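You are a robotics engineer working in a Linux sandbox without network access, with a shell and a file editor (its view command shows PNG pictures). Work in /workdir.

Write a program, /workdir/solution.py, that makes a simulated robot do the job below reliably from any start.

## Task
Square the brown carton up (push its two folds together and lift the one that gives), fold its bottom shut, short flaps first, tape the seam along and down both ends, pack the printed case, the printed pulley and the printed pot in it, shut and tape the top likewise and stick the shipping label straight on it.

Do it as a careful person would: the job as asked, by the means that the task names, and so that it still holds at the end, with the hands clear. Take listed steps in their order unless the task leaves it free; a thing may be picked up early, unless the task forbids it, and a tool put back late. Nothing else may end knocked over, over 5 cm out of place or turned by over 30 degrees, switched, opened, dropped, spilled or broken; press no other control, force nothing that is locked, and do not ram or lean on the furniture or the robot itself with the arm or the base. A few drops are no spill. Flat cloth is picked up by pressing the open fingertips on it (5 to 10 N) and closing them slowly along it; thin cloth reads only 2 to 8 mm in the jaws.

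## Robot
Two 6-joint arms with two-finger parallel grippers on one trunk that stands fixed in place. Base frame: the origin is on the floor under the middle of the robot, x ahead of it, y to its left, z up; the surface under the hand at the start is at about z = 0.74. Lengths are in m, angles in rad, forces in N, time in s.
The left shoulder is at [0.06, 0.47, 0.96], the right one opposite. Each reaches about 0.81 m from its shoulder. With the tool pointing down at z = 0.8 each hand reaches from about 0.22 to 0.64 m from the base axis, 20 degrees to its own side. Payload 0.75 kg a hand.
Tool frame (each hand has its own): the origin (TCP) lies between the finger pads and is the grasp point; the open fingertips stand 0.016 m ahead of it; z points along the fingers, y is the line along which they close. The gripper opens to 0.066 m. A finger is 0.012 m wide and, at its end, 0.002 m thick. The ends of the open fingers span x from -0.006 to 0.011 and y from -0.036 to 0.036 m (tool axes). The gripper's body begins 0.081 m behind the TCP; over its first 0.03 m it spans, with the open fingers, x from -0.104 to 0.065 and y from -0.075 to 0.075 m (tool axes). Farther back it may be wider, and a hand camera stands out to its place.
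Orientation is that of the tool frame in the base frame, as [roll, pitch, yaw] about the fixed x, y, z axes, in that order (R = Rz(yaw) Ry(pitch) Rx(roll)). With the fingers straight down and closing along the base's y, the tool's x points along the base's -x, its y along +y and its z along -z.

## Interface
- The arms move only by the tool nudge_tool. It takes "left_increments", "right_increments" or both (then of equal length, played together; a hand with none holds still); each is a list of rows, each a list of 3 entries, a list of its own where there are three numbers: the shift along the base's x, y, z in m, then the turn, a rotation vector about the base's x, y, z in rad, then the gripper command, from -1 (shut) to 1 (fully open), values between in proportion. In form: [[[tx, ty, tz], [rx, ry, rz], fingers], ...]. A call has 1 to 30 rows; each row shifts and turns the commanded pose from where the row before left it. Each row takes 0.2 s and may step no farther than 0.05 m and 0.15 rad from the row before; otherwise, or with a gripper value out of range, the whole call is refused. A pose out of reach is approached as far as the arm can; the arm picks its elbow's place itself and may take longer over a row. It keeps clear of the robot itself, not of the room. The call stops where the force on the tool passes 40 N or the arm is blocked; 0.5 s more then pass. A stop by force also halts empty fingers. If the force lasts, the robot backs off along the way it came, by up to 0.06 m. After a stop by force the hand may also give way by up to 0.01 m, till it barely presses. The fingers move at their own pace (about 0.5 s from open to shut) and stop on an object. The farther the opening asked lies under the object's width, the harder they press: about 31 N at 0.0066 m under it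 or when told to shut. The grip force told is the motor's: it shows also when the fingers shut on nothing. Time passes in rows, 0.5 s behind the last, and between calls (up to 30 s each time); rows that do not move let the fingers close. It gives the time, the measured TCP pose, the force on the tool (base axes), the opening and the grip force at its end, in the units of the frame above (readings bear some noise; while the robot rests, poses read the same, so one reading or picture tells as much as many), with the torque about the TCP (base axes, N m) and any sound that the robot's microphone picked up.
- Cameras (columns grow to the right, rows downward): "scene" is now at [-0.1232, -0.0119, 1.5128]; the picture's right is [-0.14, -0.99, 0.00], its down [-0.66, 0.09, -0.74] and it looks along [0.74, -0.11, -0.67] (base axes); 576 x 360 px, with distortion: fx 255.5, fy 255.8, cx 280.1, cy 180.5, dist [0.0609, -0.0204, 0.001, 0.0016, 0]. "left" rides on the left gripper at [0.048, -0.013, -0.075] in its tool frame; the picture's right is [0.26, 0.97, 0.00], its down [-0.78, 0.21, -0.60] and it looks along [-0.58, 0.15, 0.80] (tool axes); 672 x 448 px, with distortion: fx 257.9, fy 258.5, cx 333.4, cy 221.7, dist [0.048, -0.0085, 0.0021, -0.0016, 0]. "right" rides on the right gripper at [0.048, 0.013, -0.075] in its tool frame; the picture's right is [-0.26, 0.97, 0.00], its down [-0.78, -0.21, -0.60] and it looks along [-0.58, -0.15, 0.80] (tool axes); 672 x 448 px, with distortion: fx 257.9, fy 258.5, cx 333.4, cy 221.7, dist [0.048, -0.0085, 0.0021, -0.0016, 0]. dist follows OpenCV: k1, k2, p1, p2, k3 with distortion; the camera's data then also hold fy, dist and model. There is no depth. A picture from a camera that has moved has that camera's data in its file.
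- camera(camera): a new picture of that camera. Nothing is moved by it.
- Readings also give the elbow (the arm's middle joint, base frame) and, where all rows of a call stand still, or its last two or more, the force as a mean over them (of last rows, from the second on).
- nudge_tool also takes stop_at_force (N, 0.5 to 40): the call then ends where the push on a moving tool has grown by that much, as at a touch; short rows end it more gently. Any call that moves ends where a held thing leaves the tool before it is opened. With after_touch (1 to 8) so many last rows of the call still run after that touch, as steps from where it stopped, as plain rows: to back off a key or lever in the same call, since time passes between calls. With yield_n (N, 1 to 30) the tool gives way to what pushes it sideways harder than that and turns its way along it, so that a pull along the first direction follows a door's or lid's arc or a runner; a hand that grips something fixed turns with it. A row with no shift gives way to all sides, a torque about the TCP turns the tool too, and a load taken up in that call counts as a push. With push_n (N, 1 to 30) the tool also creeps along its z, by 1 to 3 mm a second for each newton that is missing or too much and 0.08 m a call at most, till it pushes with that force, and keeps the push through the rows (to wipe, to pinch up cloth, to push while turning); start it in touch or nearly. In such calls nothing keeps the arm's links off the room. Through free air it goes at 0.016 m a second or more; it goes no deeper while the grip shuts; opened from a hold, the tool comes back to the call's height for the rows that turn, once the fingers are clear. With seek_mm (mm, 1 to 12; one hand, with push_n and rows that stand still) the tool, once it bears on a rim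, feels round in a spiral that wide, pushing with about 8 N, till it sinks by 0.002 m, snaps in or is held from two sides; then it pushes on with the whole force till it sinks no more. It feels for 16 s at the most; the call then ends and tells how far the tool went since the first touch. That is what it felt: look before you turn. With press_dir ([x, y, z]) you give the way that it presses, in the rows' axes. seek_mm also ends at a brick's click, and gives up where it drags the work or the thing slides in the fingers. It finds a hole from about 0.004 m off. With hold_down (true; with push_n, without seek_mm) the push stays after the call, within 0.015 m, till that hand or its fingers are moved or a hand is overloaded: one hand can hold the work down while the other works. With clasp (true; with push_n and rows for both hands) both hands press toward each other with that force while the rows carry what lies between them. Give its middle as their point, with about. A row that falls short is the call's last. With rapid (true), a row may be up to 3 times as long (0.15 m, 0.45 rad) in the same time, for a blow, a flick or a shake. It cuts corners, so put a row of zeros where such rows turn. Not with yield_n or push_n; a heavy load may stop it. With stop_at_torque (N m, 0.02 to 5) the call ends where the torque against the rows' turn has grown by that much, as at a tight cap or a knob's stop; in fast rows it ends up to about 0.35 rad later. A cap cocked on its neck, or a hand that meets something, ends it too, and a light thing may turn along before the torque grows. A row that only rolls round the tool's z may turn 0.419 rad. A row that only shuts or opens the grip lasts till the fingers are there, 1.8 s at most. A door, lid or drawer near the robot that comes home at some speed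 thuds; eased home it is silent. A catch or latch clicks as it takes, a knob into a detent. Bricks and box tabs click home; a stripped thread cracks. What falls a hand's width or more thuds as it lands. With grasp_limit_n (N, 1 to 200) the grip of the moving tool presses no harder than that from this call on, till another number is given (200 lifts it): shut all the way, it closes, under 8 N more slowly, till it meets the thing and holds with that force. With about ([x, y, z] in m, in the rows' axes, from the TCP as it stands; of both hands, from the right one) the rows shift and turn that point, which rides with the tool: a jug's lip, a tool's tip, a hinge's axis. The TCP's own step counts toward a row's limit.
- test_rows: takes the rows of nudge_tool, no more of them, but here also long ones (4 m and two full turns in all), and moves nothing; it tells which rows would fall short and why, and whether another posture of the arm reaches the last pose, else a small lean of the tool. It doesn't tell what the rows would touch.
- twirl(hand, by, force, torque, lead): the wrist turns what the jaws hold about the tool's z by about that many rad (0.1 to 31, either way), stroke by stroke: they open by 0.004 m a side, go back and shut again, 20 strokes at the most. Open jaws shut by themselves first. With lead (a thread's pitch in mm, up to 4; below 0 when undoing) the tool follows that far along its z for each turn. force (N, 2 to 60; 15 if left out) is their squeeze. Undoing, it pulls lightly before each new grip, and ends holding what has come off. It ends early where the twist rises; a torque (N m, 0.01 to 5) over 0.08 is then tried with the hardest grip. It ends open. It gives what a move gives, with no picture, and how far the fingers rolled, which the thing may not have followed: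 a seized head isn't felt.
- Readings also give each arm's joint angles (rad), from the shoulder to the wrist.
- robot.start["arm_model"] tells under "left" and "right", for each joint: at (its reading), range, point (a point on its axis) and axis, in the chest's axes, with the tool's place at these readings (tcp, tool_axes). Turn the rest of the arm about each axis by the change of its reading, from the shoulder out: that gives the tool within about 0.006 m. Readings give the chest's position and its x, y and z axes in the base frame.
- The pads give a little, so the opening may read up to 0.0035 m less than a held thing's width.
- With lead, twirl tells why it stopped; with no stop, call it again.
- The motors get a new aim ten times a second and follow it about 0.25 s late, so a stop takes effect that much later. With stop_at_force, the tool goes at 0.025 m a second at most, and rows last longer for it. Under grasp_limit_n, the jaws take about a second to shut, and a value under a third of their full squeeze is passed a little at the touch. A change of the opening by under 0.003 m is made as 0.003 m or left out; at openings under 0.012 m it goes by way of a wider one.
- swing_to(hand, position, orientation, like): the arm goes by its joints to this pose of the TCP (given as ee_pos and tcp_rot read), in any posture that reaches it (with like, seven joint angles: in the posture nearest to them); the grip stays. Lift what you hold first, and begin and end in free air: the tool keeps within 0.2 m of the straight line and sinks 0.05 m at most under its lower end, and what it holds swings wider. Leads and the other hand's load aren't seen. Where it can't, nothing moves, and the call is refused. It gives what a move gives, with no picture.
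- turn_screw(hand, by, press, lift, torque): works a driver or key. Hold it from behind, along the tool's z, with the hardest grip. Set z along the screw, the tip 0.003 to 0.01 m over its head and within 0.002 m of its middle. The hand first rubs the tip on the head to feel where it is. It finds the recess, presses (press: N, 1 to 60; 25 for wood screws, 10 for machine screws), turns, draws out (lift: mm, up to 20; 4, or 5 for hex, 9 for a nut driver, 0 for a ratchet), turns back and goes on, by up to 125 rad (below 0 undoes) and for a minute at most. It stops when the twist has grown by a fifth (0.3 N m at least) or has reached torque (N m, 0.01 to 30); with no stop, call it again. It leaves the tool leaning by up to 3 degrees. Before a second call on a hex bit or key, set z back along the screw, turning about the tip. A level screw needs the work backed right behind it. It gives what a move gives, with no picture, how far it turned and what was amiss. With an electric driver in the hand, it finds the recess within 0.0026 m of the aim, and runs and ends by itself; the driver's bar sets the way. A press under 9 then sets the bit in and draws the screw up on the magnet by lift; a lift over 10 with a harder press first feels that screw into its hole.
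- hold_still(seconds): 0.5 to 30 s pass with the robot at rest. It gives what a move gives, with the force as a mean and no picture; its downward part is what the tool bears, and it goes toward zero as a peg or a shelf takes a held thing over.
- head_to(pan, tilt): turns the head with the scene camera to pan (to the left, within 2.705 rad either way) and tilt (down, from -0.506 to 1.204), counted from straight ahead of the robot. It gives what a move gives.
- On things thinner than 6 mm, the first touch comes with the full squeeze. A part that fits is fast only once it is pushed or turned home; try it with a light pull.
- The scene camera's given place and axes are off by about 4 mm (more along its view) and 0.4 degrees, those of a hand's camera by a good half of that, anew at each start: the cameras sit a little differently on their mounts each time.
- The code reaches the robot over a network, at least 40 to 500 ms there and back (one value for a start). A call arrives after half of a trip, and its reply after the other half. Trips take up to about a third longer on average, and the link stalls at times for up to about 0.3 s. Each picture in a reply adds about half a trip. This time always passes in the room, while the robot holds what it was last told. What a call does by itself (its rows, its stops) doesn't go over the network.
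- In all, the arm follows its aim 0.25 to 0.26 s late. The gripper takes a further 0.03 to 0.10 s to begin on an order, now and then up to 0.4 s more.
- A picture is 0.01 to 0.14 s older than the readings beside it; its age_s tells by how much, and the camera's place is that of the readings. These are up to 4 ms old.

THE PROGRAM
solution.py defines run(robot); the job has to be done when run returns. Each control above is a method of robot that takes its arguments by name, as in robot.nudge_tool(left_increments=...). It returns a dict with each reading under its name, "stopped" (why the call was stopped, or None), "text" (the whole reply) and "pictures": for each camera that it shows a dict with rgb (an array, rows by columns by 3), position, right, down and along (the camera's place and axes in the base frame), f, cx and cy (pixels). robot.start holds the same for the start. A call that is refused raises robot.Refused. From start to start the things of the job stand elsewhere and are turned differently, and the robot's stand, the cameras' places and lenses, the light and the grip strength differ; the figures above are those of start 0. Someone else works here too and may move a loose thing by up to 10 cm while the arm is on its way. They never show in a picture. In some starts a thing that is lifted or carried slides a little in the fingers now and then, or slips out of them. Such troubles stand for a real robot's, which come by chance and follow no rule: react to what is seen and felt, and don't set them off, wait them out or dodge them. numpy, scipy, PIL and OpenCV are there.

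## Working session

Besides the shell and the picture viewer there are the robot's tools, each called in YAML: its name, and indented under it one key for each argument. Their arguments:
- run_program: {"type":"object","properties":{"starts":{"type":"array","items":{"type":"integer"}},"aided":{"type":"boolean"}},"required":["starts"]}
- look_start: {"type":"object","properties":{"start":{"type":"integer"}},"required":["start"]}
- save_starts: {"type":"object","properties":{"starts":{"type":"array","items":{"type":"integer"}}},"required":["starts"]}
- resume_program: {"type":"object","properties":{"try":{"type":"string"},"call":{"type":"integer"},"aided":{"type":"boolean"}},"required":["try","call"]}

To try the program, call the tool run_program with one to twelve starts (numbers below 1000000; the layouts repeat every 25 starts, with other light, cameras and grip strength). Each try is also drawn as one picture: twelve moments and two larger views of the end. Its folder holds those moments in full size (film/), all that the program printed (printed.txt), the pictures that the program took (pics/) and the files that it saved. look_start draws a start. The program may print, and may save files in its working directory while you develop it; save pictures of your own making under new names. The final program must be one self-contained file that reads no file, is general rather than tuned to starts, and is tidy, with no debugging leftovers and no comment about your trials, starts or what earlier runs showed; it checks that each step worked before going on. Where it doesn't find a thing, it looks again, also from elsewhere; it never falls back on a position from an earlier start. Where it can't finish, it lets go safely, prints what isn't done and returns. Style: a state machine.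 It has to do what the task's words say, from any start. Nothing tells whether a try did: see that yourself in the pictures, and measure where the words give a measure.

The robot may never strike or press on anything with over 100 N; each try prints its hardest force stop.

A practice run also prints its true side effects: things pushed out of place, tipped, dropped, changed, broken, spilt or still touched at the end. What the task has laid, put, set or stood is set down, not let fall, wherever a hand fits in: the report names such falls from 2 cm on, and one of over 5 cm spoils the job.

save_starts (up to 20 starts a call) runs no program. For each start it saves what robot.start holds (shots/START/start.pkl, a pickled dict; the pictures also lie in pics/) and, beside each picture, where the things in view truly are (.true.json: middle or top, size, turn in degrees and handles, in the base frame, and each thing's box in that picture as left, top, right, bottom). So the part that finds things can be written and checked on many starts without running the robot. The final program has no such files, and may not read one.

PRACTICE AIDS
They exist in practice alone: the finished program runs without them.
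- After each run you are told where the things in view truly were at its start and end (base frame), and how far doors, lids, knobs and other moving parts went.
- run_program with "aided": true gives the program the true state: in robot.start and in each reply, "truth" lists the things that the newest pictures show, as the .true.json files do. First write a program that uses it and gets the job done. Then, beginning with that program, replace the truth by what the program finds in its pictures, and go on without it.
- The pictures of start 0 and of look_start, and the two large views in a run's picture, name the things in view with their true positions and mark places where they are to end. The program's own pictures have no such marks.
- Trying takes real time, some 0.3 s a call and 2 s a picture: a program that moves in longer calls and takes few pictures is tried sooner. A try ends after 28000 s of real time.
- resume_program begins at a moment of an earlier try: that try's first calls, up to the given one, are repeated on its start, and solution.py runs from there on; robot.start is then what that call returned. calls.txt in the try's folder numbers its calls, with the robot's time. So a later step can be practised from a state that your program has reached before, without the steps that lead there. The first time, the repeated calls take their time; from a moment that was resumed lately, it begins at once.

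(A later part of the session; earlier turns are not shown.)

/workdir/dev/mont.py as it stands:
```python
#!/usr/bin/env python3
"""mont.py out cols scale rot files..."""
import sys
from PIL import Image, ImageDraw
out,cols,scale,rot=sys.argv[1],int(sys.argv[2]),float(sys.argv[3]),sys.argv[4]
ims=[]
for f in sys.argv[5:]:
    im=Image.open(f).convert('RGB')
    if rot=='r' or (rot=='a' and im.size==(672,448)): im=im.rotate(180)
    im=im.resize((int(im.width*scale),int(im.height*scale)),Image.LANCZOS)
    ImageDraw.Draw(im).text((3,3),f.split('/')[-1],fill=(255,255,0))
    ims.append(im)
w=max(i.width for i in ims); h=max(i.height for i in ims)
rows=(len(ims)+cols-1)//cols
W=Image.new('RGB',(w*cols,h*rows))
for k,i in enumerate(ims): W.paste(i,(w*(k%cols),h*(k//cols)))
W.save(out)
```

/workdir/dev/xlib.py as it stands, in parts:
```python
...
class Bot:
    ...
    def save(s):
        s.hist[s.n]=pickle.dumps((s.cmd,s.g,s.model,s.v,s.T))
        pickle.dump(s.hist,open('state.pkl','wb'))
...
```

View /workdir/start0/pics/000_scene.png

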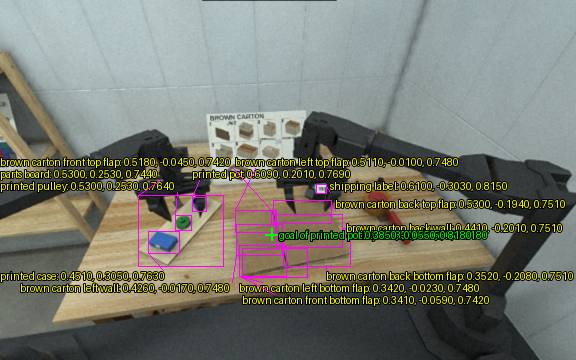

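```bash
cd /workdir; ls runs/025_start26 runs/025_start26/film; cat shots/1/pics/000_scene.true.json | python3 -c "
import json,sys
d=json.load(sys.stdin)
for t in (d if isinstance(d,list) else d.get('things',d)): print(t)
"
```

```text
runs/025_start26:
039_r.pkl
039_r.png
051_s.pkl
051_s.png
calls.txt
film
film.png
pics
printed.txt
solution.py
state.pkl

runs/025_start26/film:
00_25s.png
01_32s.png
02_37s.png
03_42s.png
04_47s.png
05_54s.png
06_66s.png
07_66s.png
08_72s.png
09_77s.png
10_83s.png
11_83s.png
{'name': 'brown carton', 'centre': [0.452, -0.015, 0.742], 'size': [0.22, 0.101, 0.004], 'yaw': -88.0, 'tilt': 0, 'foot_top_z': [0.74, 0.743]}
{'name': 'printed case', 'centre': [0.542, 0.395, 0.763], 'size': [0.081, 0.053, 0.028], 'yaw': -153.0, 'tilt': 0, 'foot_top_z': [0.749, 0.777], 'box': [182, 112, 200, 134]}
{'name': 'brown carton inside', 'top': [0.407, -0.016, 0.818], 'size': [0.208, 0.138], 'yaw': -88.0}
{'name': 'printed pulley', 'centre': [0.576, 0.306, 0.764], 'size': [0.052, 0.052, 0.03], 'yaw': -159.0, 'tilt': 0, 'foot_top_z': [0.749, 0.779], 'box': [209, 113, 224, 125]}
{'name': 'printed pot', 'centre': [0.609, 0.218, 0.769], 'size': [0.054, 0.053, 0.04], 'yaw': -159.0, 'tilt': 0, 'foot_top_z': [0.749, 0.789], 'box': [233, 104, 247, 120]}
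{'name': 'shipping label', 'centre': [0.654, -0.294, 0.815], 'size': [0.076, 0.114, 0.0], 'yaw': -97.0, 'tilt': 0, 'foot_top_z': [0.814, 0.816], 'box': [367, 93, 388, 115]}
{'name': 'brown carton back bottom flap', 'centre': [0.368, -0.168, 0.751], 'handles': [[0.34, -0.204, 0.751]], 'moves': 'turns', 'axis': [0.03, -1.0, 0.0], 'pivot': [0.406, -0.166, 0.751], 'now': 0.0, 'shut_open': [90.0, 0.0], 'box': [310, 163, 376, 185]}
{'name': 'brown carton back wall', 'centre': [0.457, -0.165, 0.751], 'moves': 'turns', 'axis': [-1.0, -0.03, 0.0], 'pivot': [0.461, -0.275, 0.749], 'now': 178.0, 'shut_open': [90.0, 0.0], 'box': [309, 140, 375, 166]}
{'name': 'brown carton front bottom flap', 'centre': [0.363, -0.018, 0.742], 'handles': [[0.332, 0.017, 0.742]], 'moves': 'turns', 'axis': [-0.03, 1.0, 0.0], 'pivot': [0.401, -0.016, 0.742], 'now': 0.0, 'shut_open': [90.0, 0.0], 'box': [266, 165, 330, 184]}
{'name': 'brown carton left bottom flap', 'centre': [0.366, 0.017, 0.748], 'handles': [[0.337, -0.008, 0.749]], 'moves': 'turns', 'axis': [0.03, -1.0, 0.03], 'pivot': [0.404, 0.019, 0.748], 'now': 0.0, 'shut_open': [90.0, 0.0], 'box': [266, 161, 310, 181]}
{'name': 'brown carton left wall', 'centre': [0.451, 0.02, 0.748], 'moves': 'turns', 'axis': [-1.0, -0.03, 0.0], 'pivot': [0.453, -0.055, 0.749], 'now': 2.0, 'shut_open': [90.0, 0.0], 'box': [267, 141, 310, 162]}
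{'name': 'parts board', 'centre': [0.576, 0.306, 0.744], 'size': [0.13, 0.3, 0.009], 'yaw': -159.0, 'tilt': 0, 'foot_top_z': [0.74, 0.749], 'box': [176, 102, 259, 143]}
{'name': 'brown carton back top flap', 'centre': [0.546, -0.162, 0.751], 'handles': [[0.575, -0.161, 0.751]], 'moves': 'turns', 'axis': [-0.03, 1.0, 0.0], 'pivot': [0.507, -0.163, 0.751], 'now': 0.0, 'shut_open': [90.0, 0.0], 'box': [310, 125, 369, 142]}
{'name': 'brown carton left top flap', 'centre': [0.535, 0.023, 0.748], 'handles': [[0.565, 0.024, 0.748]], 'moves': 'turns', 'axis': [-0.03, 1.0, -0.03], 'pivot': [0.497, 0.022, 0.748], 'now': 0.0, 'shut_open': [90.0, 0.0], 'box': [270, 126, 309, 142]}
{'name': 'brown carton front top flap', 'centre': [0.541, -0.012, 0.742], 'handles': [[0.57, -0.011, 0.742]], 'moves': 'turns', 'axis': [0.03, -1.0, 0.0], 'pivot': [0.502, -0.013, 0.742], 'now': 0.0, 'shut_open': [90.0, 0.0], 'box': [309, 127, 310, 141]}
```

View /workdir/runs/025_start26/film.png

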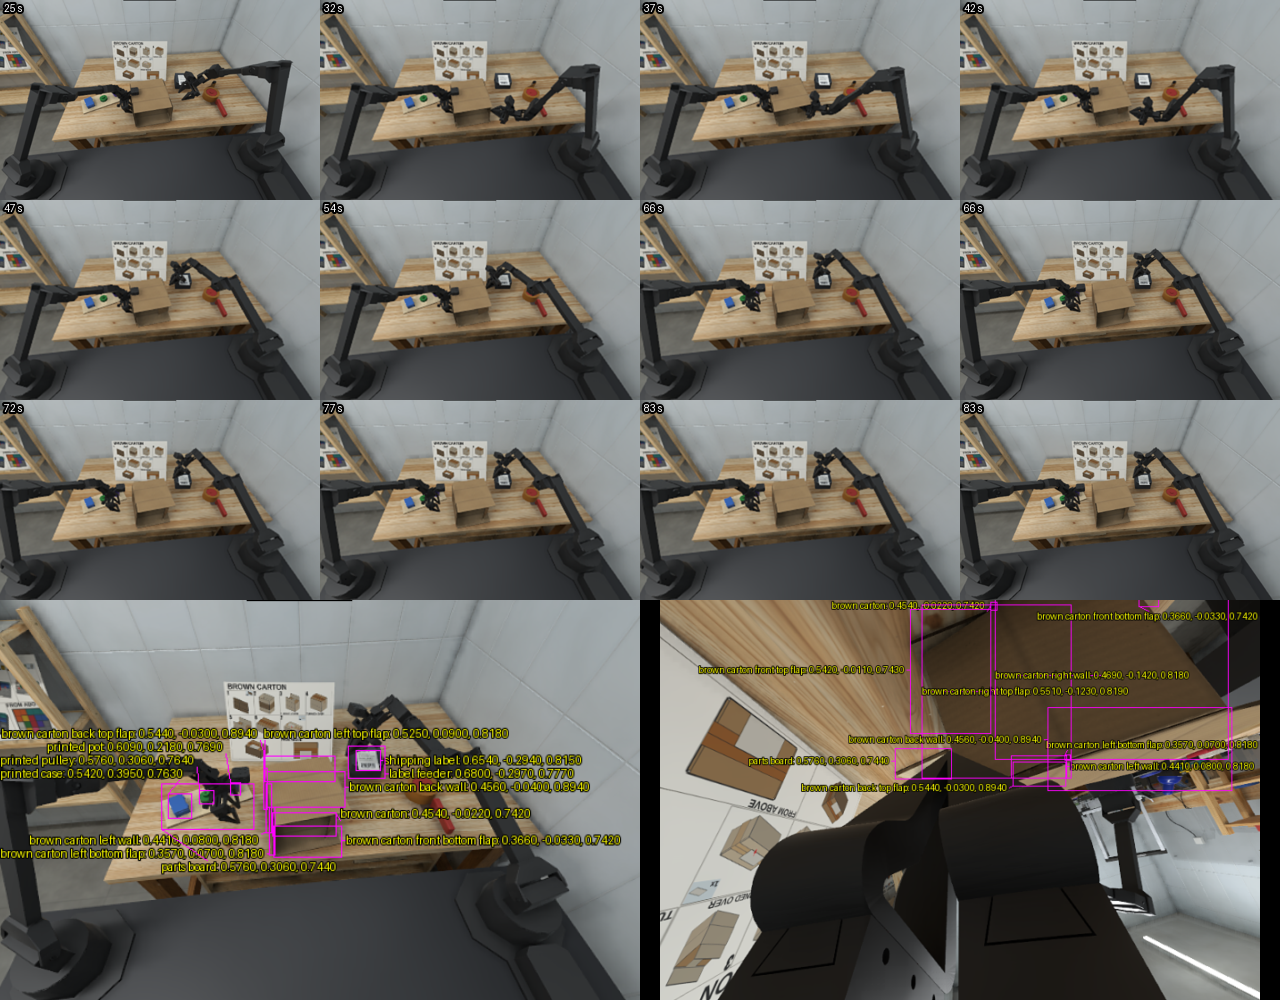

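```bash
cd /workdir; cat runs/020_start26/solution.py; cat runs/019_start26/solution.py; cat runs/024_start26/solution.py; ls pics | head -30
```

```text
exec(open('/workdir/dev/xlib.py').read())
def run(robot):
    b=Bot(robot,('019_start26',10)); u=b.v['u']
    def th(tag=''): 
        C=b.T['brown carton']; print(f" #{b.n} {tag} th={b.T['left wall']['now']} c={C['centre']} tilt={C['tilt']} FL={np.round(b.r.get('left_ft_force',0))} FR={np.round(b.r.get('right_ft_force',0))}")
    c=A(*b.T['brown carton']['centre']); Hn=c+0.11*u; tip=A(0,0,0.016)
    RR=b.cmd['right'][1]
    def arc(angs):
        return [(Hn+0.152*(np.cos(rad(a))*u+np.sin(rad(a))*Z)+0.008*Z*(1 if up else -0.5)-0.005*u-RR@tip,RR) for a in angs]
    up=True
    b.move(left=(b.cmd['left'][0]-0.012*u,None),right=arc([25]),v=0.01); th()
    for hold in (0,0,25):
        up=True
        for a in ([35,45,55],[65,75],[85,92]):
            b.move(right=arc(a),v=0.015,quiet=True); th()
        if hold: b.wait(hold); th('held')
        else: b.snap('right','scene')
        up=False
        b.move(right=arc([85,75,65,55,45]),v=0.015,quiet=True); th()
        b.move(right=arc([40,35,30]),v=0.015,quiet=True); th('released')
exec(open('/workdir/dev/xlib.py').read())
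def run(robot):
    b=Bot(robot); k=variant(3)
    tl,tr,follow=[(11,11,1),(22,48,0),(22,11,2)][k]; print('variant',tl,tr)
    b.head(-0.1,0.85)
    c=A(*b.T['brown carton']['centre']); c[2]=0.74; a=rad(b.T['brown carton']['yaw'])
    u=A(np.cos(a),np.sin(a),0); v=np.cross(Z,u)
    b.v.update(c=c,u=u,v=v)
    def th(): 
        C=b.T['brown carton']; print(f" #{b.n} th={b.T['left wall']['now']} tilt={C['tilt']} FL={np.round(b.r['left_ft_force'])} FR={np.round(b.r['right_ft_force'])}"); return b.T['left wall']['now']>8
    RL=T(u,rad(tl)); RR=T(-u,rad(tr)); tip=A(0.0,0,0.016)
    L0=c-0.11*u; R0=c+0.26*u
    b.go(left=(L0-0.02*u-RL@tip+0.06*Z,RL), right=(R0+0.02*u-RR@tip+0.06*Z,RR),quiet=True)
    b.move(left=(L0-0.02*u-RL@tip+0.015*Z,RL), right=(R0+0.02*u-RR@tip+0.015*Z,RR),quiet=True)
    b.raw(left_increments=rows([0,0,0],8),right_increments=rows([0,0,0],8),push_n=3,press_dir=[0,0,-1])
    b.raw(left_increments=rows(0.03*u,6),right_increments=rows(-0.03*u,6),push_n=3,press_dir=[0,0,-1]); th()
    PL=b.pose('left')[0]+RL@tip; PR=b.pose('right')[0]+RR@tip
    b.cmd['left']=(b.pose('left')[0]+0.008*u-0.004*Z,RL); b.cmd['right']=(b.pose('right')[0]-0.008*u-0.004*Z,RR)
    def at(beta,sq):
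        be=rad(beta); d=u*np.cos(be)+Z*np.sin(be)
        Rl=T(u,rad(tl+(beta if follow==1 else 0))); Rr=T(-u,rad(tr-(beta if follow else 0)))
        L=np.linalg.norm(PR-PL)
        return dict(left=(PL+sq*d*A(1,1,0)-0.004*Z-Rl@tip,Rl),right=(PL+(L-sq)*d+(PR[2]-PL[2])*Z+(0.01*Z if beta else 0)-Rr@tip,Rr))
    for beta in (6,18,30):
        for sq in (0.012,0.02,0.028,0.036):
            r=b.move(**at(beta,sq),v=0.008,quiet=True)
            if th(): b.snap('left','right','scene'); return
            if r['stopped']:
                for h in H: b.cmd[h]=b.pose(h)
                break
    b.snap('left','right','scene')
exec(open('/workdir/dev/xlib.py').read())
def run(robot):
    b=Bot(robot,('020_start26',18))
    def th(tag=''): 
        C=b.T['brown carton']; print(f" #{b.n} {tag} th={b.T['left wall']['now']} RBF={b.T['right bottom flap']['now']}{'right bottom flap' in b.seen} KBF={b.T['back bottom flap']['now']} c={C['centre']} yaw={C['yaw']} FR={np.round(b.r.get('right_ft_force',0))}")
    c=A(*b.T['brown carton']['centre']); a=rad(b.T['brown carton']['yaw']); u=A(np.cos(a),np.sin(a),0); v=np.cross(Z,u)
    Hn=c+0.11*u-0.0465*v; Hn[2]=0.815; tip=A(0.004,0,0.016); RR=T(unit(v-u),rad(72))
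    def arc(angs,r=0.055,off=0.006):
        return [(Hn+r*(-np.cos(rad(a))*v-np.sin(rad(a))*u)+off*(np.cos(rad(a))*u-np.sin(rad(a))*v)-RR@tip,RR) for a in angs]
    b.rel('left',-0.004*Z,quiet=True)
    b.rel('right',0.03*Z,quiet=True)
    b.go(right=arc([0],off=0.05)[0],g={'right':-1}); b.snap('right'); th()
    for a in (0,30,60,75,90,100):
        b.move(right=arc([a]),v=0.012,quiet=True); th()
    b.snap('right','scene')
    for a in (90,70,50,30,0):
        b.move(right=arc([a]),v=0.012,quiet=True); th()
    b.snap('right')
```

```bash
cd /workdir; ls pics; ls /tmp/*.png 2>/dev/null | head -50; ls runs; cat runs/013_start1/solution.py; cat runs/016_start1/solution.py
```

```text
/tmp/a.png
/tmp/b.png
/tmp/c.png
/tmp/m.png
003_start0
004_start0
005_start0
005_start1
005_start2
005_start3
006_start1
007_start1
008_start101
008_start26
008_start51
008_start76
009_start1
010_start1
011_start1
012_start1
012_start26
012_start51
013_start1
014_start1
015_start1
016_start1
017_start1
018_start1
018_start26
018_start51
019_start1
019_start26
019_start51
020_start26
021_start26
022_start26
023_start26
024_start26
025_start26
exec(open('/workdir/dev/xlib.py').read())
def run(robot):
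    b=Bot(robot); name='red tape gun'
    b.move(left=(A(0.3,0.3,1.05),DOWN),right=(A(0.33,-0.33,1.0),DOWN),quiet=True)
    b.head(-0.25,0.85); b.snap('right')
    def gs(): print('   gun',[b.T[name].get(k) for k in ('centre','yaw','tilt','handles','size')], name in b.seen)
    gs(); G=b.T[name]
    hp=A(*G['handles'][0]); a=rad(G['yaw']); d=A(np.cos(a),np.sin(a),0)
    b.v.update(hp=hp,d=d); b.save(); print('n',b.n)
    R=T(d,rad(0)); p=hp+d*0.035; p[2]=0.766
    z=R[:,2]
    b.move(right=(p-0.1*z,R))
    b.snap('right')
    b.settle(right=(p,R)); b.snap('right')
    b.move(g={'right':-1}); b.wait(0.5); gs()
    b.rel('right',0.03*Z,v=0.01); gs()
    b.rel('right',0.12*Z,v=0.02); gs(); b.snap('right','scene')
    b.wait(3); gs()
    G0=frame(Z,x=d)
    G1=frame(-unit(A(1,1,0)),x=-Z)
    R1=G1@G0.T@R
    b.move(right=(A(0.33,-0.15,1.05),R1)); gs(); b.snap('right','scene')
    b.wait(3); gs(); print(b.r['text'])
exec(open('/workdir/dev/xlib.py').read())
def run(robot):
    b=Bot(robot,('015_start1',33)); name='red tape gun'
    def gs(): print('   gun',[b.T[name].get(k) for k in ('centre','yaw','tilt','handles')], b.T['brown carton']['centre'],[t for k,t in b.T.items() if 'tape' in k and k!=name])
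    Tg=tool_in_gun(rad(41)); gp=A(-0.06,-0.018,-0.005)
    def pose(r,t,n,nu):
        G=gunframe(t,n,rad(nu)); return r+G@(gp-ROLLER),G@Tg
    b.move(left=lookpose('left',A(0.40,0.30,0.87),A(0.43,0.02,0.77)))
    b.move(right=pose(A(0.42,-0.1,0.83),Y,-Z,-5))
    P=pose(A(0.48,0.02,0.83),-X,-Z,-5)
    S=iks(b.K['right'],*P); print(np.round(S,2))
    path=[pose(A(x,0.02,0.76),-X,-Z,-5) for x in (0.48,0.42,0.36)]
    q=min(S,key=lambda q:track(b.K['right'],path,q)[0]*100+np.abs(q-b.q('right')).sum())
    b.swing('right',*P,like=q); gs()
    b.move(right=pose(A(0.48,0.02,0.775),-X,-Z,-5),v=0.02); gs()
    b.move(right=pose(A(0.48,0.02,0.745),-X,-Z,-5),v=0.01); gs()
    b.snap('left')
    b.move(right=pose(A(0.42,0.02,0.745),-X,-Z,-5),v=0.01); gs()
    b.snap('left')
    b.move(right=pose(A(0.36,0.02,0.745),-X,-Z,-5),v=0.01); gs()
    b.snap('left')
    b.move(right=pose(A(0.35,0.02,0.81),-X,-Z,-5),v=0.01); gs()
    b.snap('left','scene')
```

```bash
cd /workdir; for d in runs/00[3-9]* runs/01[01]*; do echo $d: $(ls $d | grep -v film | tr '\n' ' ' | cut -c1-300); done
```

```text
runs/003_start0: calls.txt gun1.png gun2.png gun3.png gun4.png label1.png label2.png parts.png pics printed.txt sheet1.png sheet2.png sheet3.png solution.py
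runs/004_start0: calls.txt n1.png n2.png n3.png pics printed.txt solution.py
runs/005_start0: calls.txt log.pkl pics printed.txt solution.py
runs/005_start1: calls.txt log.pkl pics printed.txt solution.py
runs/005_start2: calls.txt log.pkl pics printed.txt solution.py
runs/005_start3: calls.txt log.pkl pics printed.txt solution.py
runs/006_start1: 003_l.pkl 003_l.png 005_l.pkl 005_l.png 006_r.pkl 006_r.png 008_l.pkl 008_l.png 010_l.pkl 010_l.png 011_s.pkl 011_s.png calls.txt pics printed.txt solution.py state.pkl
runs/007_start1: 005_l.pkl 005_l.png 006_r.pkl 006_r.png 007_s.pkl 007_s.png 010_l.pkl 010_l.png 011_r.pkl 011_r.png 014_s.pkl 014_s.png 017_s.pkl 017_s.png 020_s.pkl 020_s.png 022_l.pkl 022_l.png 023_r.pkl 023_r.png 024_s.pkl 024_s.png 027_s.pkl 027_s.png calls.txt pics printed.txt solution.py state.pkl
runs/008_start101: 006_l.pkl 006_l.png 007_r.pkl 007_r.png 016_l.pkl 016_l.png 017_r.pkl 017_r.png calls.txt pics printed.txt solution.py state.pkl
runs/008_start26: 006_l.pkl 006_l.png 007_r.pkl 007_r.png 016_l.pkl 016_l.png 017_r.pkl 017_r.png calls.txt pics printed.txt solution.py state.pkl
runs/008_start51: 006_l.pkl 006_l.png 007_r.pkl 007_r.png 016_l.pkl 016_l.png 017_r.pkl 017_r.png calls.txt pics printed.txt solution.py state.pkl
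runs/008_start76: 006_l.pkl 006_l.png 007_r.pkl 007_r.png 016_l.pkl 016_l.png 017_r.pkl 017_r.png calls.txt pics printed.txt solution.py state.pkl
runs/009_start1: 027_s.pkl 027_s.png 031_s.pkl 031_s.png 037_s.pkl 037_s.png 044_s.pkl 044_s.png calls.txt pics printed.txt solution.py state.pkl
runs/010_start1: calls.txt printed.txt solution.py state.pkl
runs/011_start1: 026_s.pkl 026_s.png 027_r.pkl 027_r.png calls.txt pics printed.txt solution.py state.pkl
```

```bash
cd /workdir; python3 dev/mont.py /tmp/a.png 2 1.4 a runs/003_start0/sheet1.png runs/003_start0/sheet2.png runs/003_start0/sheet3.png runs/003_start0/label1.png; python3 dev/mont.py /tmp/b.png 2 1.2 a runs/003_start0/gun*.png
```

```text
(no output)
```

View /tmp/a.png

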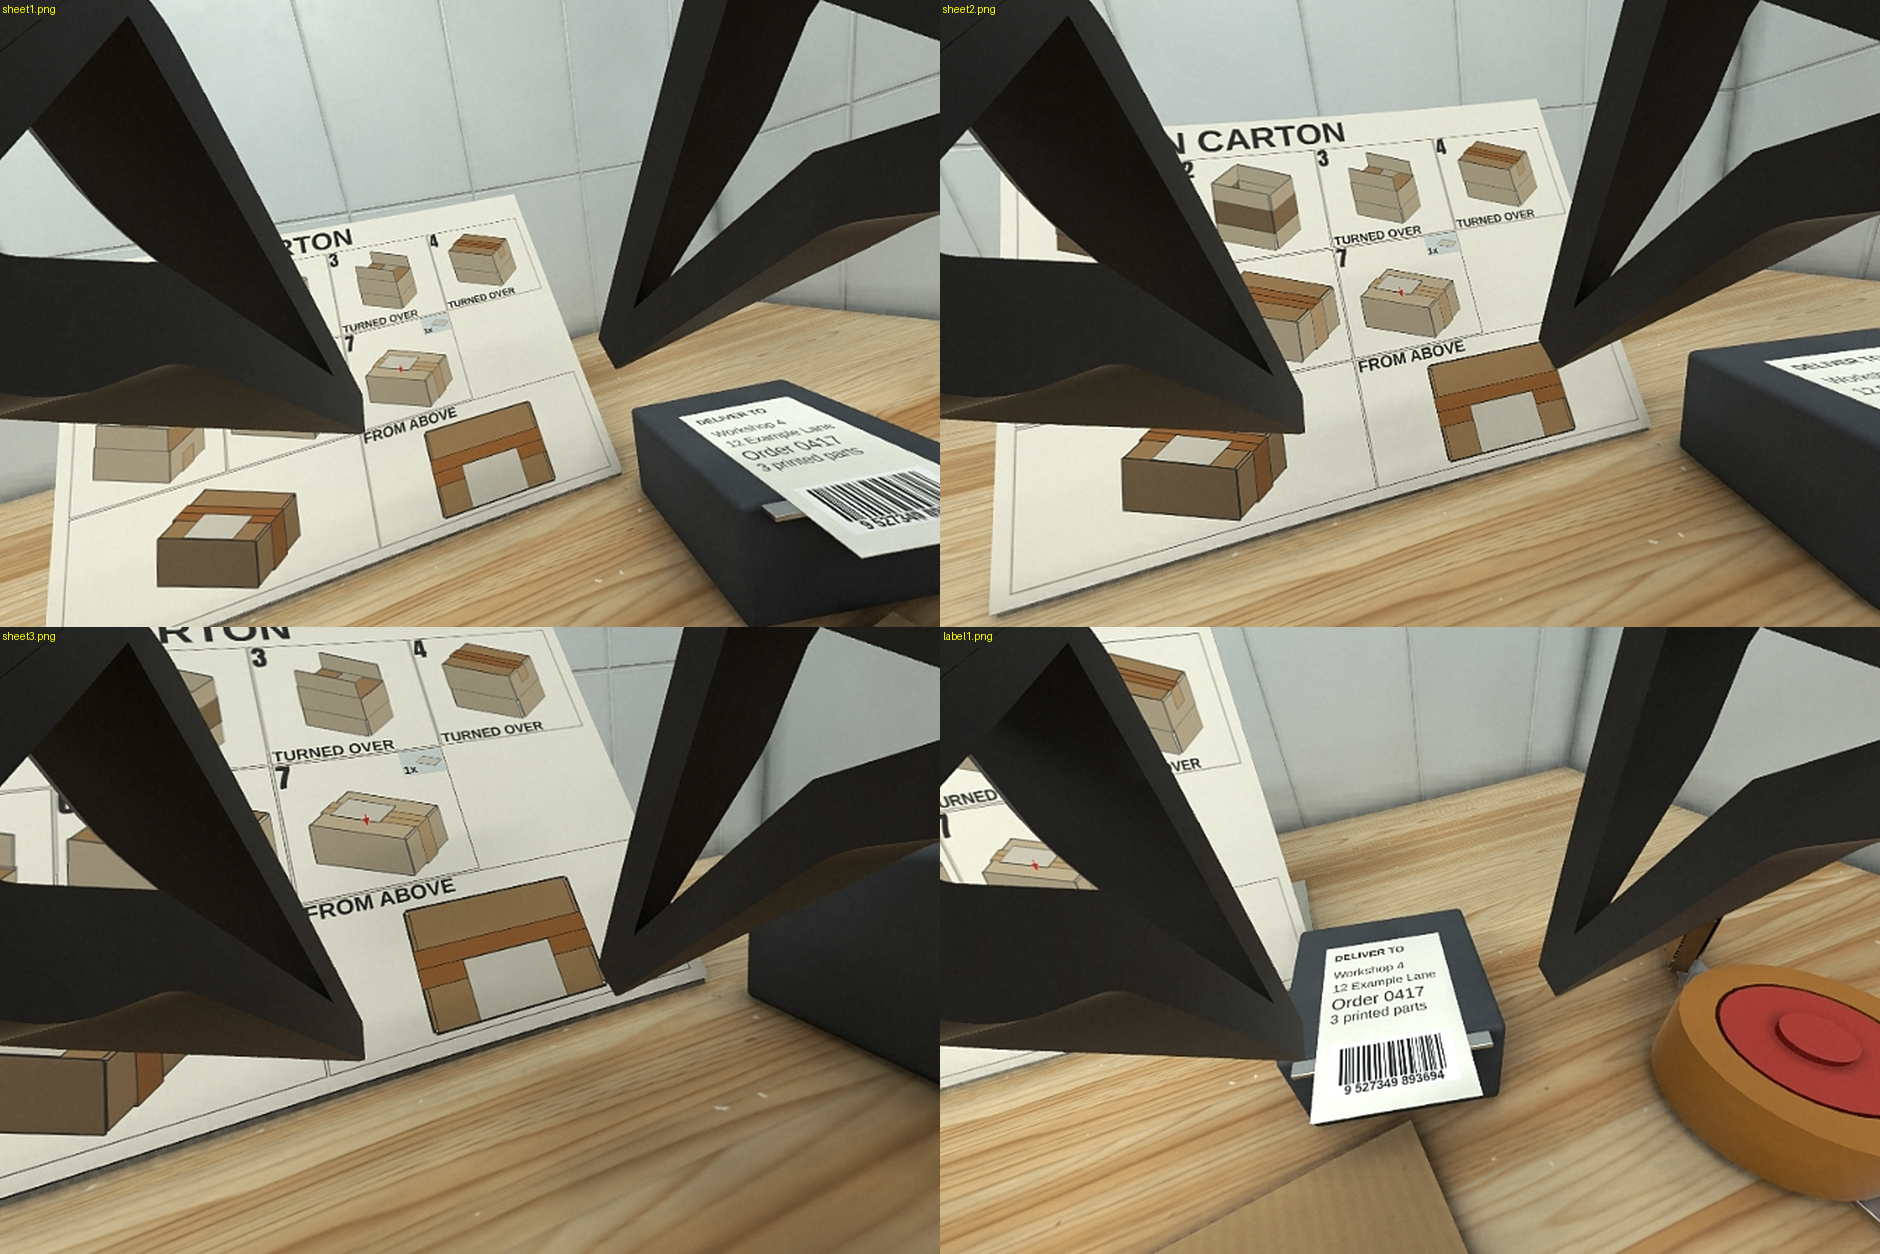

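View /tmp/b.png

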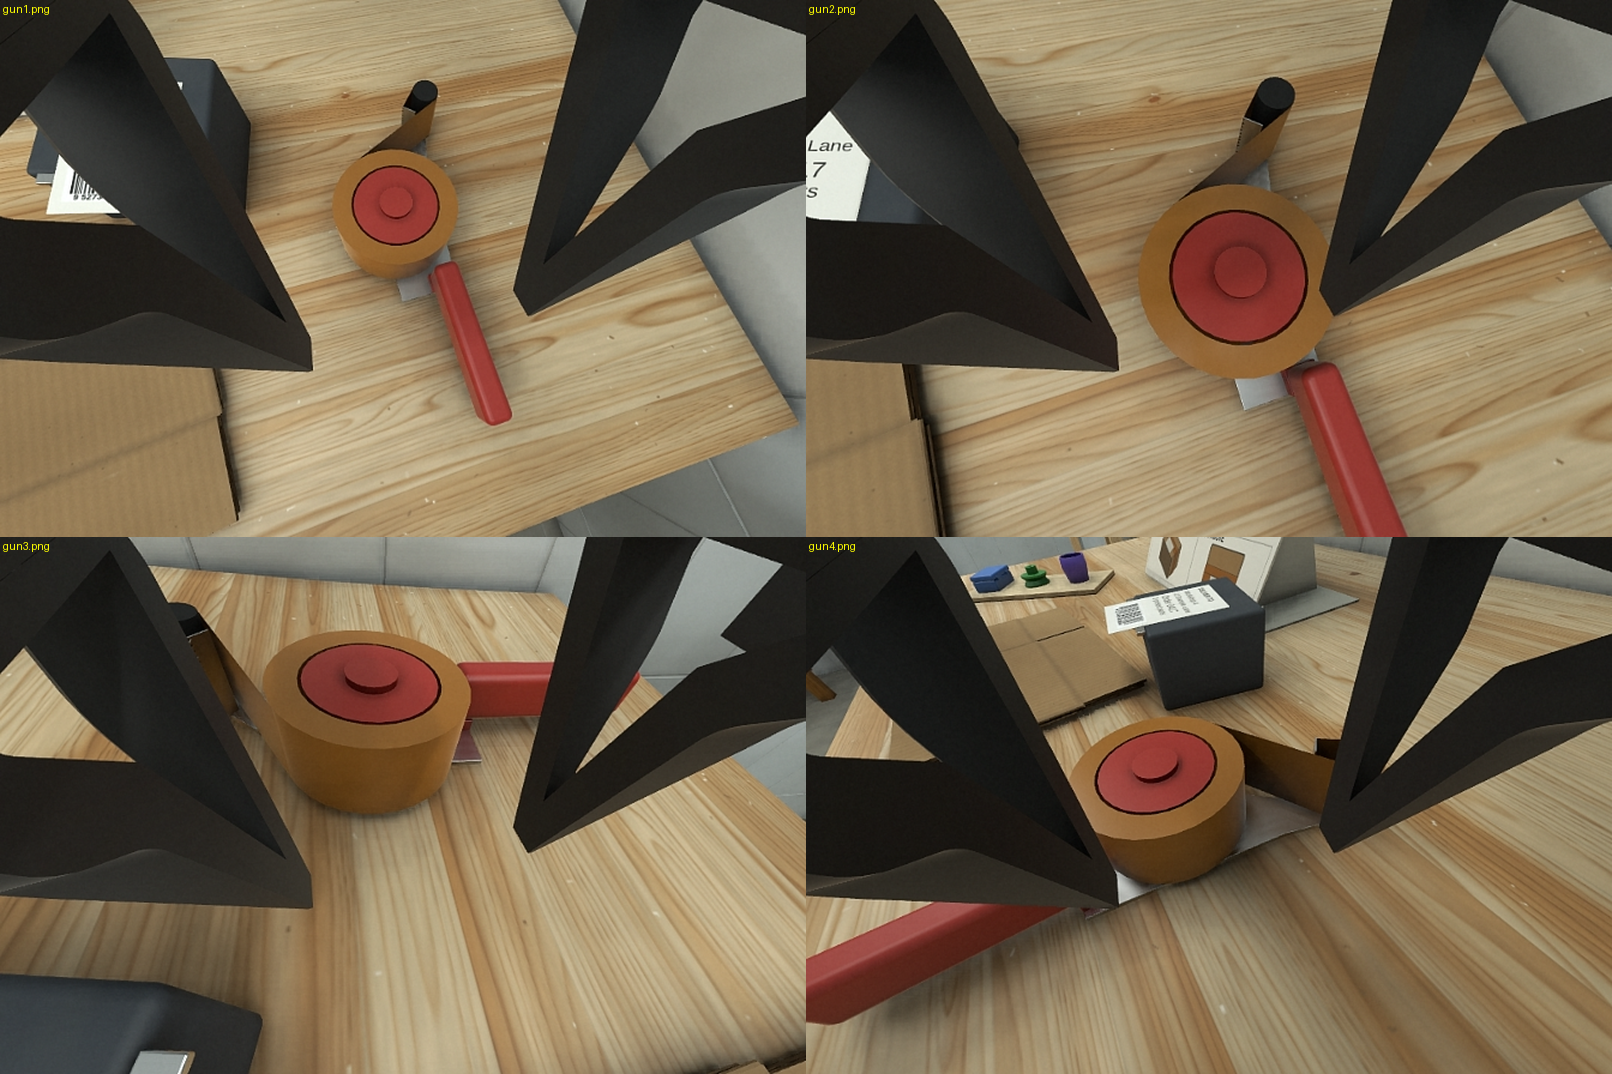

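```bash
cd /workdir; python3 dev/mont.py /tmp/a.png 2 1.3 a runs/004_start0/n*.png runs/016_start1/*_l.png; ls runs/016_start1; cat runs/016_start1/printed.txt | tail -20
```

```text
calls.txt
film
film.png
pics
printed.txt
solution.py
state.pkl
#34 l [0.321 0.025 0.863] e[ -97. -187.  -12.] a[ 2. -1. 31.] F[ 3. -7. -6.] w0.0661 0.1
  >> left hand out of reach, approached as far as the arm can: row 2 (row 2: joint 6 at its end (1 is at the shoulder); short by 0.011 m and 0.035 rad)
#35 r [ 0.425 -0.11   1.004] e[  0.   4. -29.] a[-3.  2. -0.] F[ 7. 12. -4.] w0.0218 21.2
[[ 0.68  0.74  0.76  0.67  1.08  2.06]
 [ 0.68  0.74  0.76 -2.47 -1.08 -1.08]]
Traceback (most recent call last):
  File "solution.py", line 14, in run
    b.swing('right',*P,like=q); gs()
    ~~~~~~~^^^^^^^^^^^^^^^^^^^
  File "<string>", line 129, in _swing
Refused: it found no way there; nothing movedTraceback (most recent call last):
  File "/workdir/dev/mont.py", line 8, in <module>
    im=Image.open(f).convert('RGB')
       ~~~~~~~~~~^^^
    fp = builtins.open(filename, "rb")
FileNotFoundError: [Errno 2] No such file or directory: 'runs/016_start1/*_l.png'
```

View /tmp/a.png

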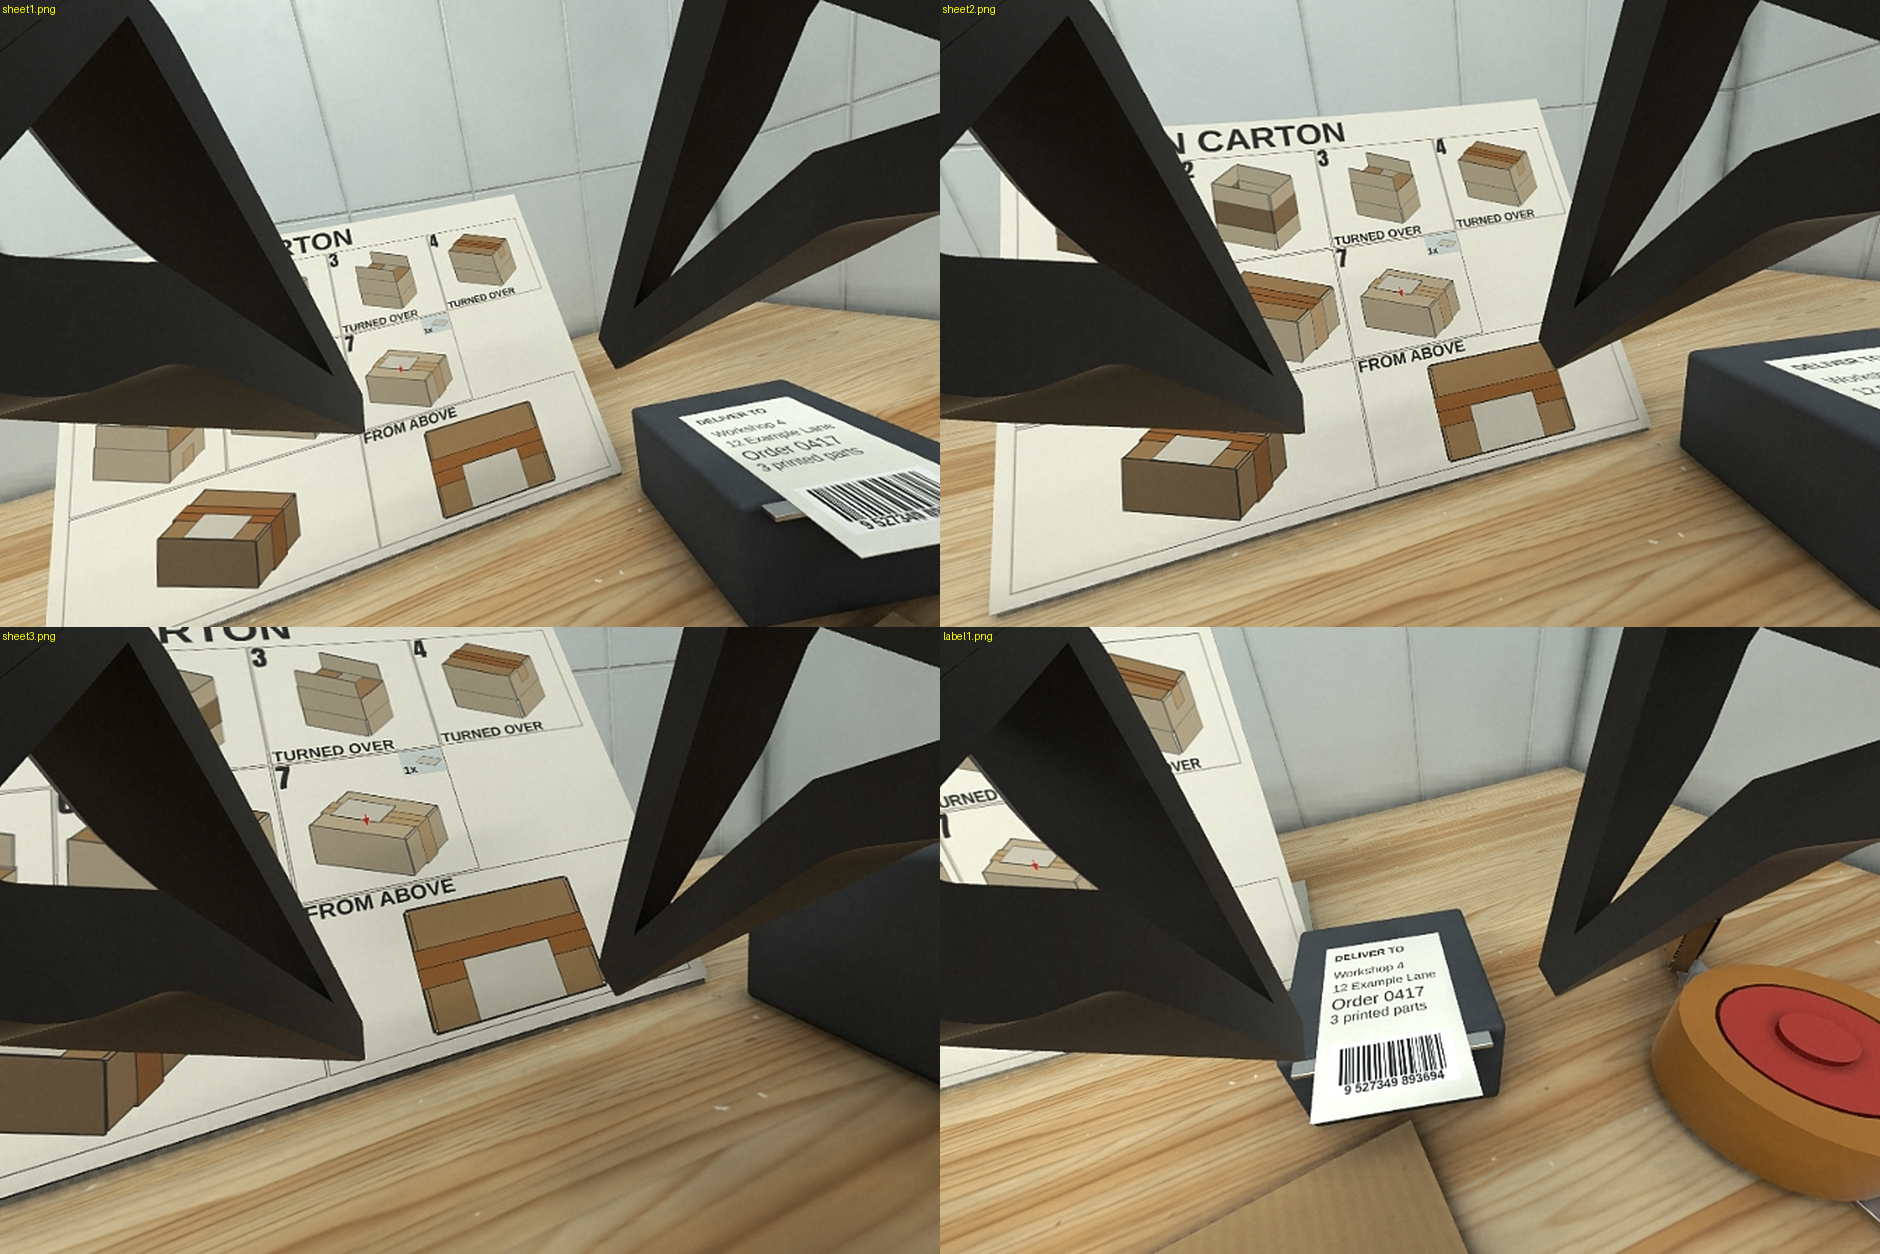

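```bash
cd /workdir; python3 dev/mont.py /tmp/a.png 2 1.0 a runs/004_start0/n*.png runs/015_start1/*_l.png; ls runs/015_start1; cat runs/015_start1/solution.py; cat runs/017_start1/solution.py | head -30
```

```text
029_l.pkl
029_l.png
031_l.pkl
031_l.png
033_l.pkl
033_l.png
035_l.pkl
035_l.png
036_s.pkl
036_s.png
calls.txt
film
film.png
pics
printed.txt
solution.py
state.pkl
exec(open('/workdir/dev/xlib.py').read())
def run(robot):
    b=Bot(robot,('014_start1',27)); name='red tape gun'
    def gs(): print('   gun',[b.T[name].get(k) for k in ('centre','yaw','tilt','handles')], name in b.seen,[t for k,t in b.T.items() if 'tape' in k and k!=name])
    Tg=tool_in_gun(rad(41)); gp=A(-0.06,-0.018,-0.005)
    def pose(r,t,n,nu):
        G=gunframe(t,n,rad(nu)); return r+G@(gp-ROLLER),G@Tg
    b.move(left=lookpose('left',A(0.22,0.02,0.87),A(0.42,-0.16,0.77)))
    b.snap('left')
    b.move(right=pose(A(0.42,-0.11,0.75),Y,-Z,-15),v=0.01); gs()
    b.snap('left')
    b.move(right=pose(A(0.42,-0.10,0.79),Y,-Z,-15),v=0.01); gs()
    b.snap('left')
    b.move(right=pose(A(0.42,-0.10,0.79),Y,-Z,20),v=0.01); gs()
    b.snap('left','scene')
exec(open('/workdir/dev/xlib.py').read())
def run(robot):
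    b=Bot(robot)
    P=A(0.36,-0.07,0.95)
    L=lookpose('left',P+A(0,0.17,0.04),P+0.04*Z)
    b.go(left=L,right=(P,Rz(0)@DOWN)); b.snap('left')
    b.go(right=(P,Rz(rad(90))@DOWN)); b.snap('left')
    b.grip('right',-1); b.snap('left')
```

View /tmp/a.png

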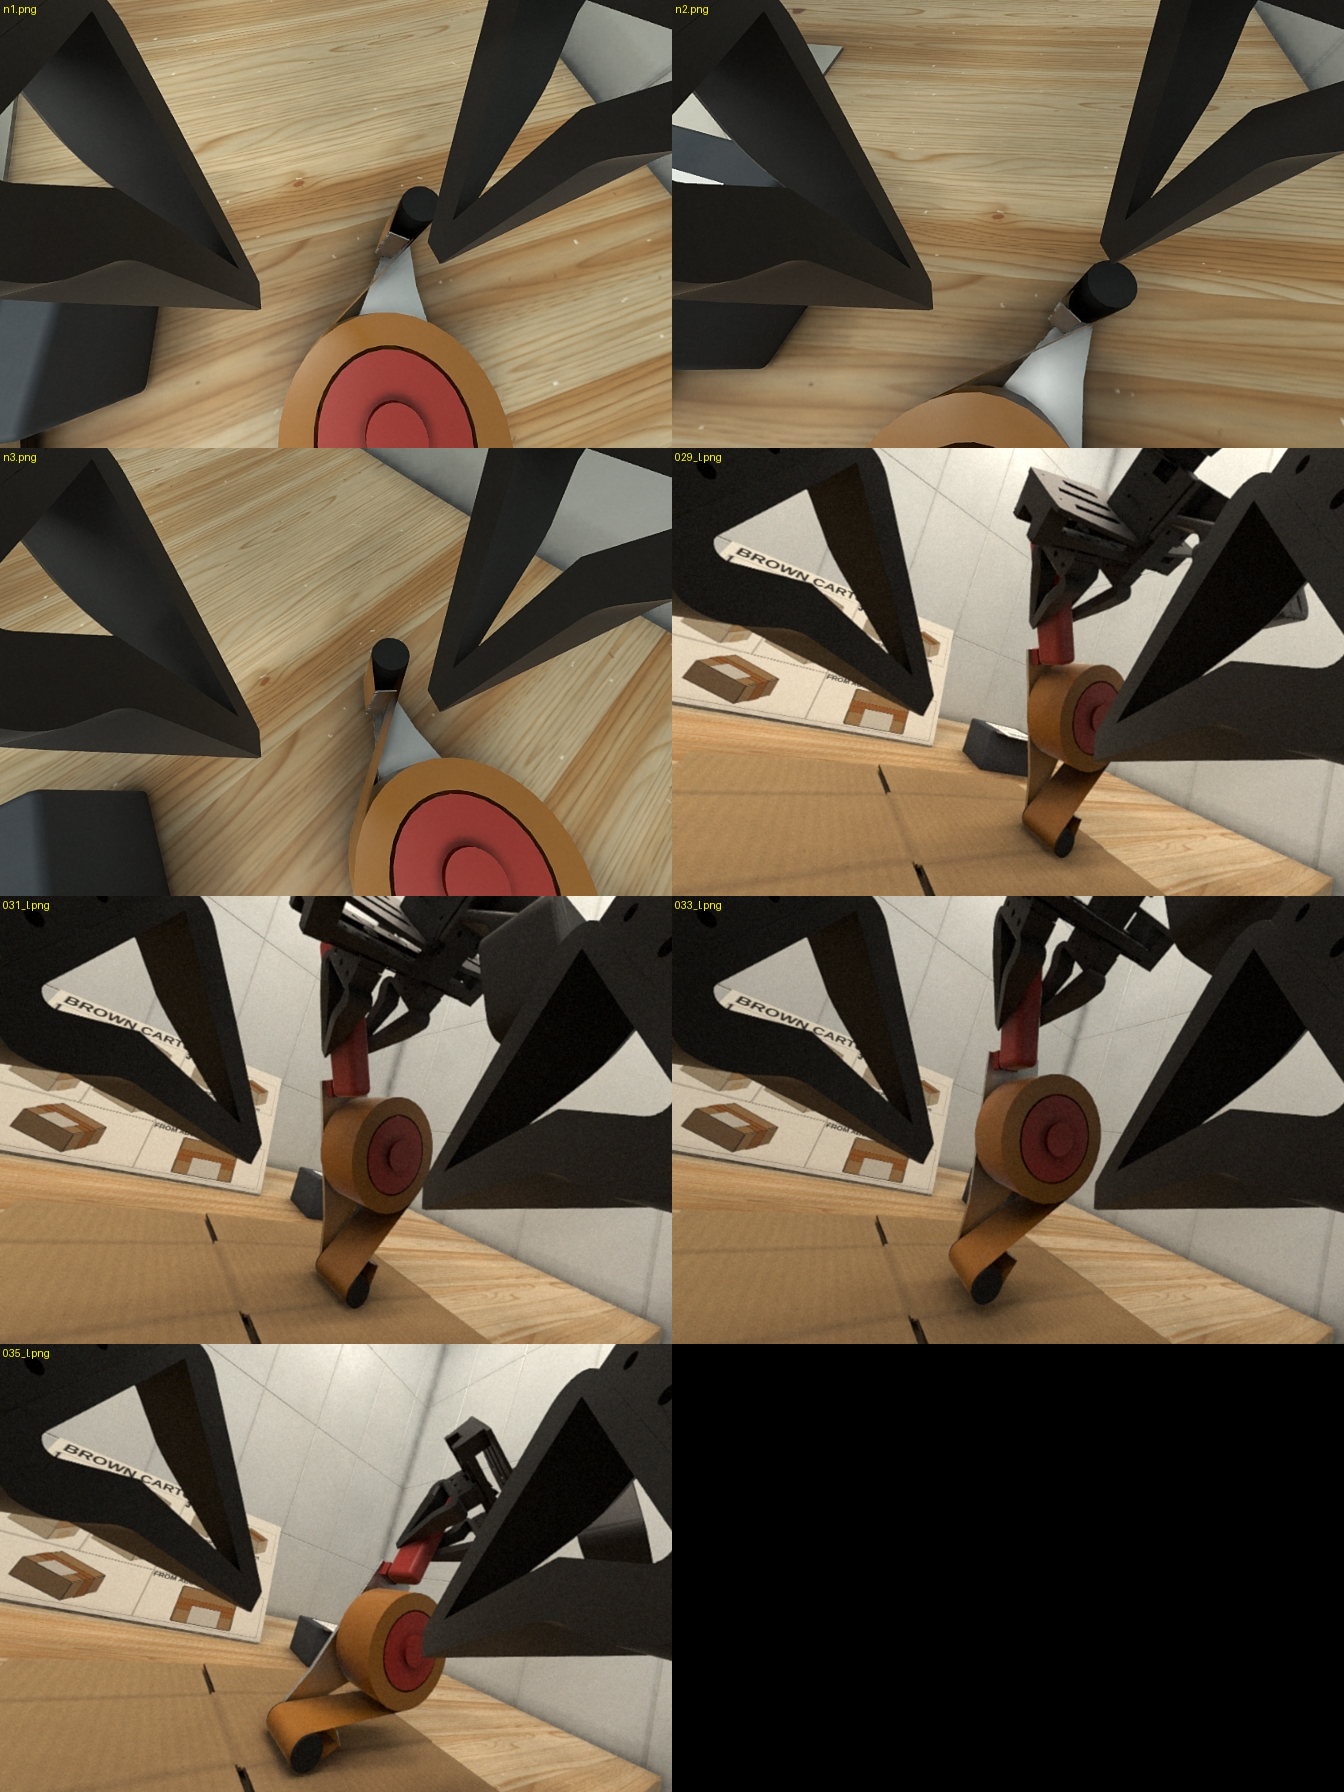

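```bash
cd /workdir; cat > dev/lay.py <<'E'
import json,glob,numpy as np,cv2
def load(k):
    T={}
    for f in glob.glob(f'/workdir/shots/{k}/pics/*.true.json'):
        d=json.load(open(f))
        for t in (d if isinstance(d,list) else d['things']): T[t['name']]=t
    return T
if __name__=='__main__':
    S=300; W=np.full((5*225,5*400,3),255,np.uint8)
    for k in range(25):
        T=load(k); ox,oy=(k%5)*400+200,(k//5)*225+270
        def px(p): return (int(ox-p[1]*S),int(oy-p[0]*S))
        def box(c,s,yaw,col):
            a=np.radians(yaw); u=np.array([np.cos(a),np.sin(a)]); v=np.array([-u[1],u[0]])
            P=[np.array(c[:2])+i*u*s[0]/2+j*v*s[1]/2 for i,j in((1,1),(1,-1),(-1,-1),(-1,1))]
            cv2.polylines(W,[np.array([px(p) for p in P])],True,col,1); return u
        cv2.line(W,px((0.175,0.6)),px((0.175,-0.6)),(0,0,0)); cv2.line(W,px((0.175,0)),px((0.85,0)),(220,220,220))
        for x in (0.3,0.5,0.7): cv2.line(W,px((x,0.6)),px((x,-0.6)),(220,220,220))
        cv2.putText(W,str(k),(ox-190,oy-240),0,0.6,(0,0,0))
        for n,t in T.items():
            if n=='brown carton':
                u=box(t['centre'],t['size'],t['yaw'],(0,100,160)); box(np.array(t['centre'][:2])+0.075*u,(0.37,0.252),t['yaw'],(0,100,160))
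            elif 'carton' not in n and 'size' in t and 'centre' in t:
                box(t['centre'],t['size'],t['yaw'],(0,0,255) if 'gun' in n else (255,0,0))
        print(k,[n for n in T if 'carton' not in n and 'printed' not in n and n not in('parts board','shipping label','label feeder')],end=';')
    cv2.imwrite('/tmp/a.png',W)
E
python3 dev/lay.py; python3 - <<'E'
import sys; sys.path.insert(0,'/workdir/dev')
from lay import *
import numpy as np
from PIL import Image
ims=[Image.open(f'/workdir/shots/{k}/pics/000_scene.png').crop((60,60,520,340)) for k in (2,6,9,13,17,22)]
W=Image.new('RGB',(460*3,280*2))
for i,m in enumerate(ims): W.paste(m,(460*(i%3),280*(i//3)))
W.save('/tmp/b.png')
E
```

```text
0 [];1 [];2 ['red tape gun'];3 [];4 [];5 [];6 [];7 [];8 [];9 [];10 [];11 [];12 ['red tape gun'];13 [];14 ['red tape gun'];15 ['red tape gun'];16 [];17 [];18 [];19 ['red tape gun'];20 ['red tape gun'];21 [];22 [];23 ['red tape gun'];24 [];
```

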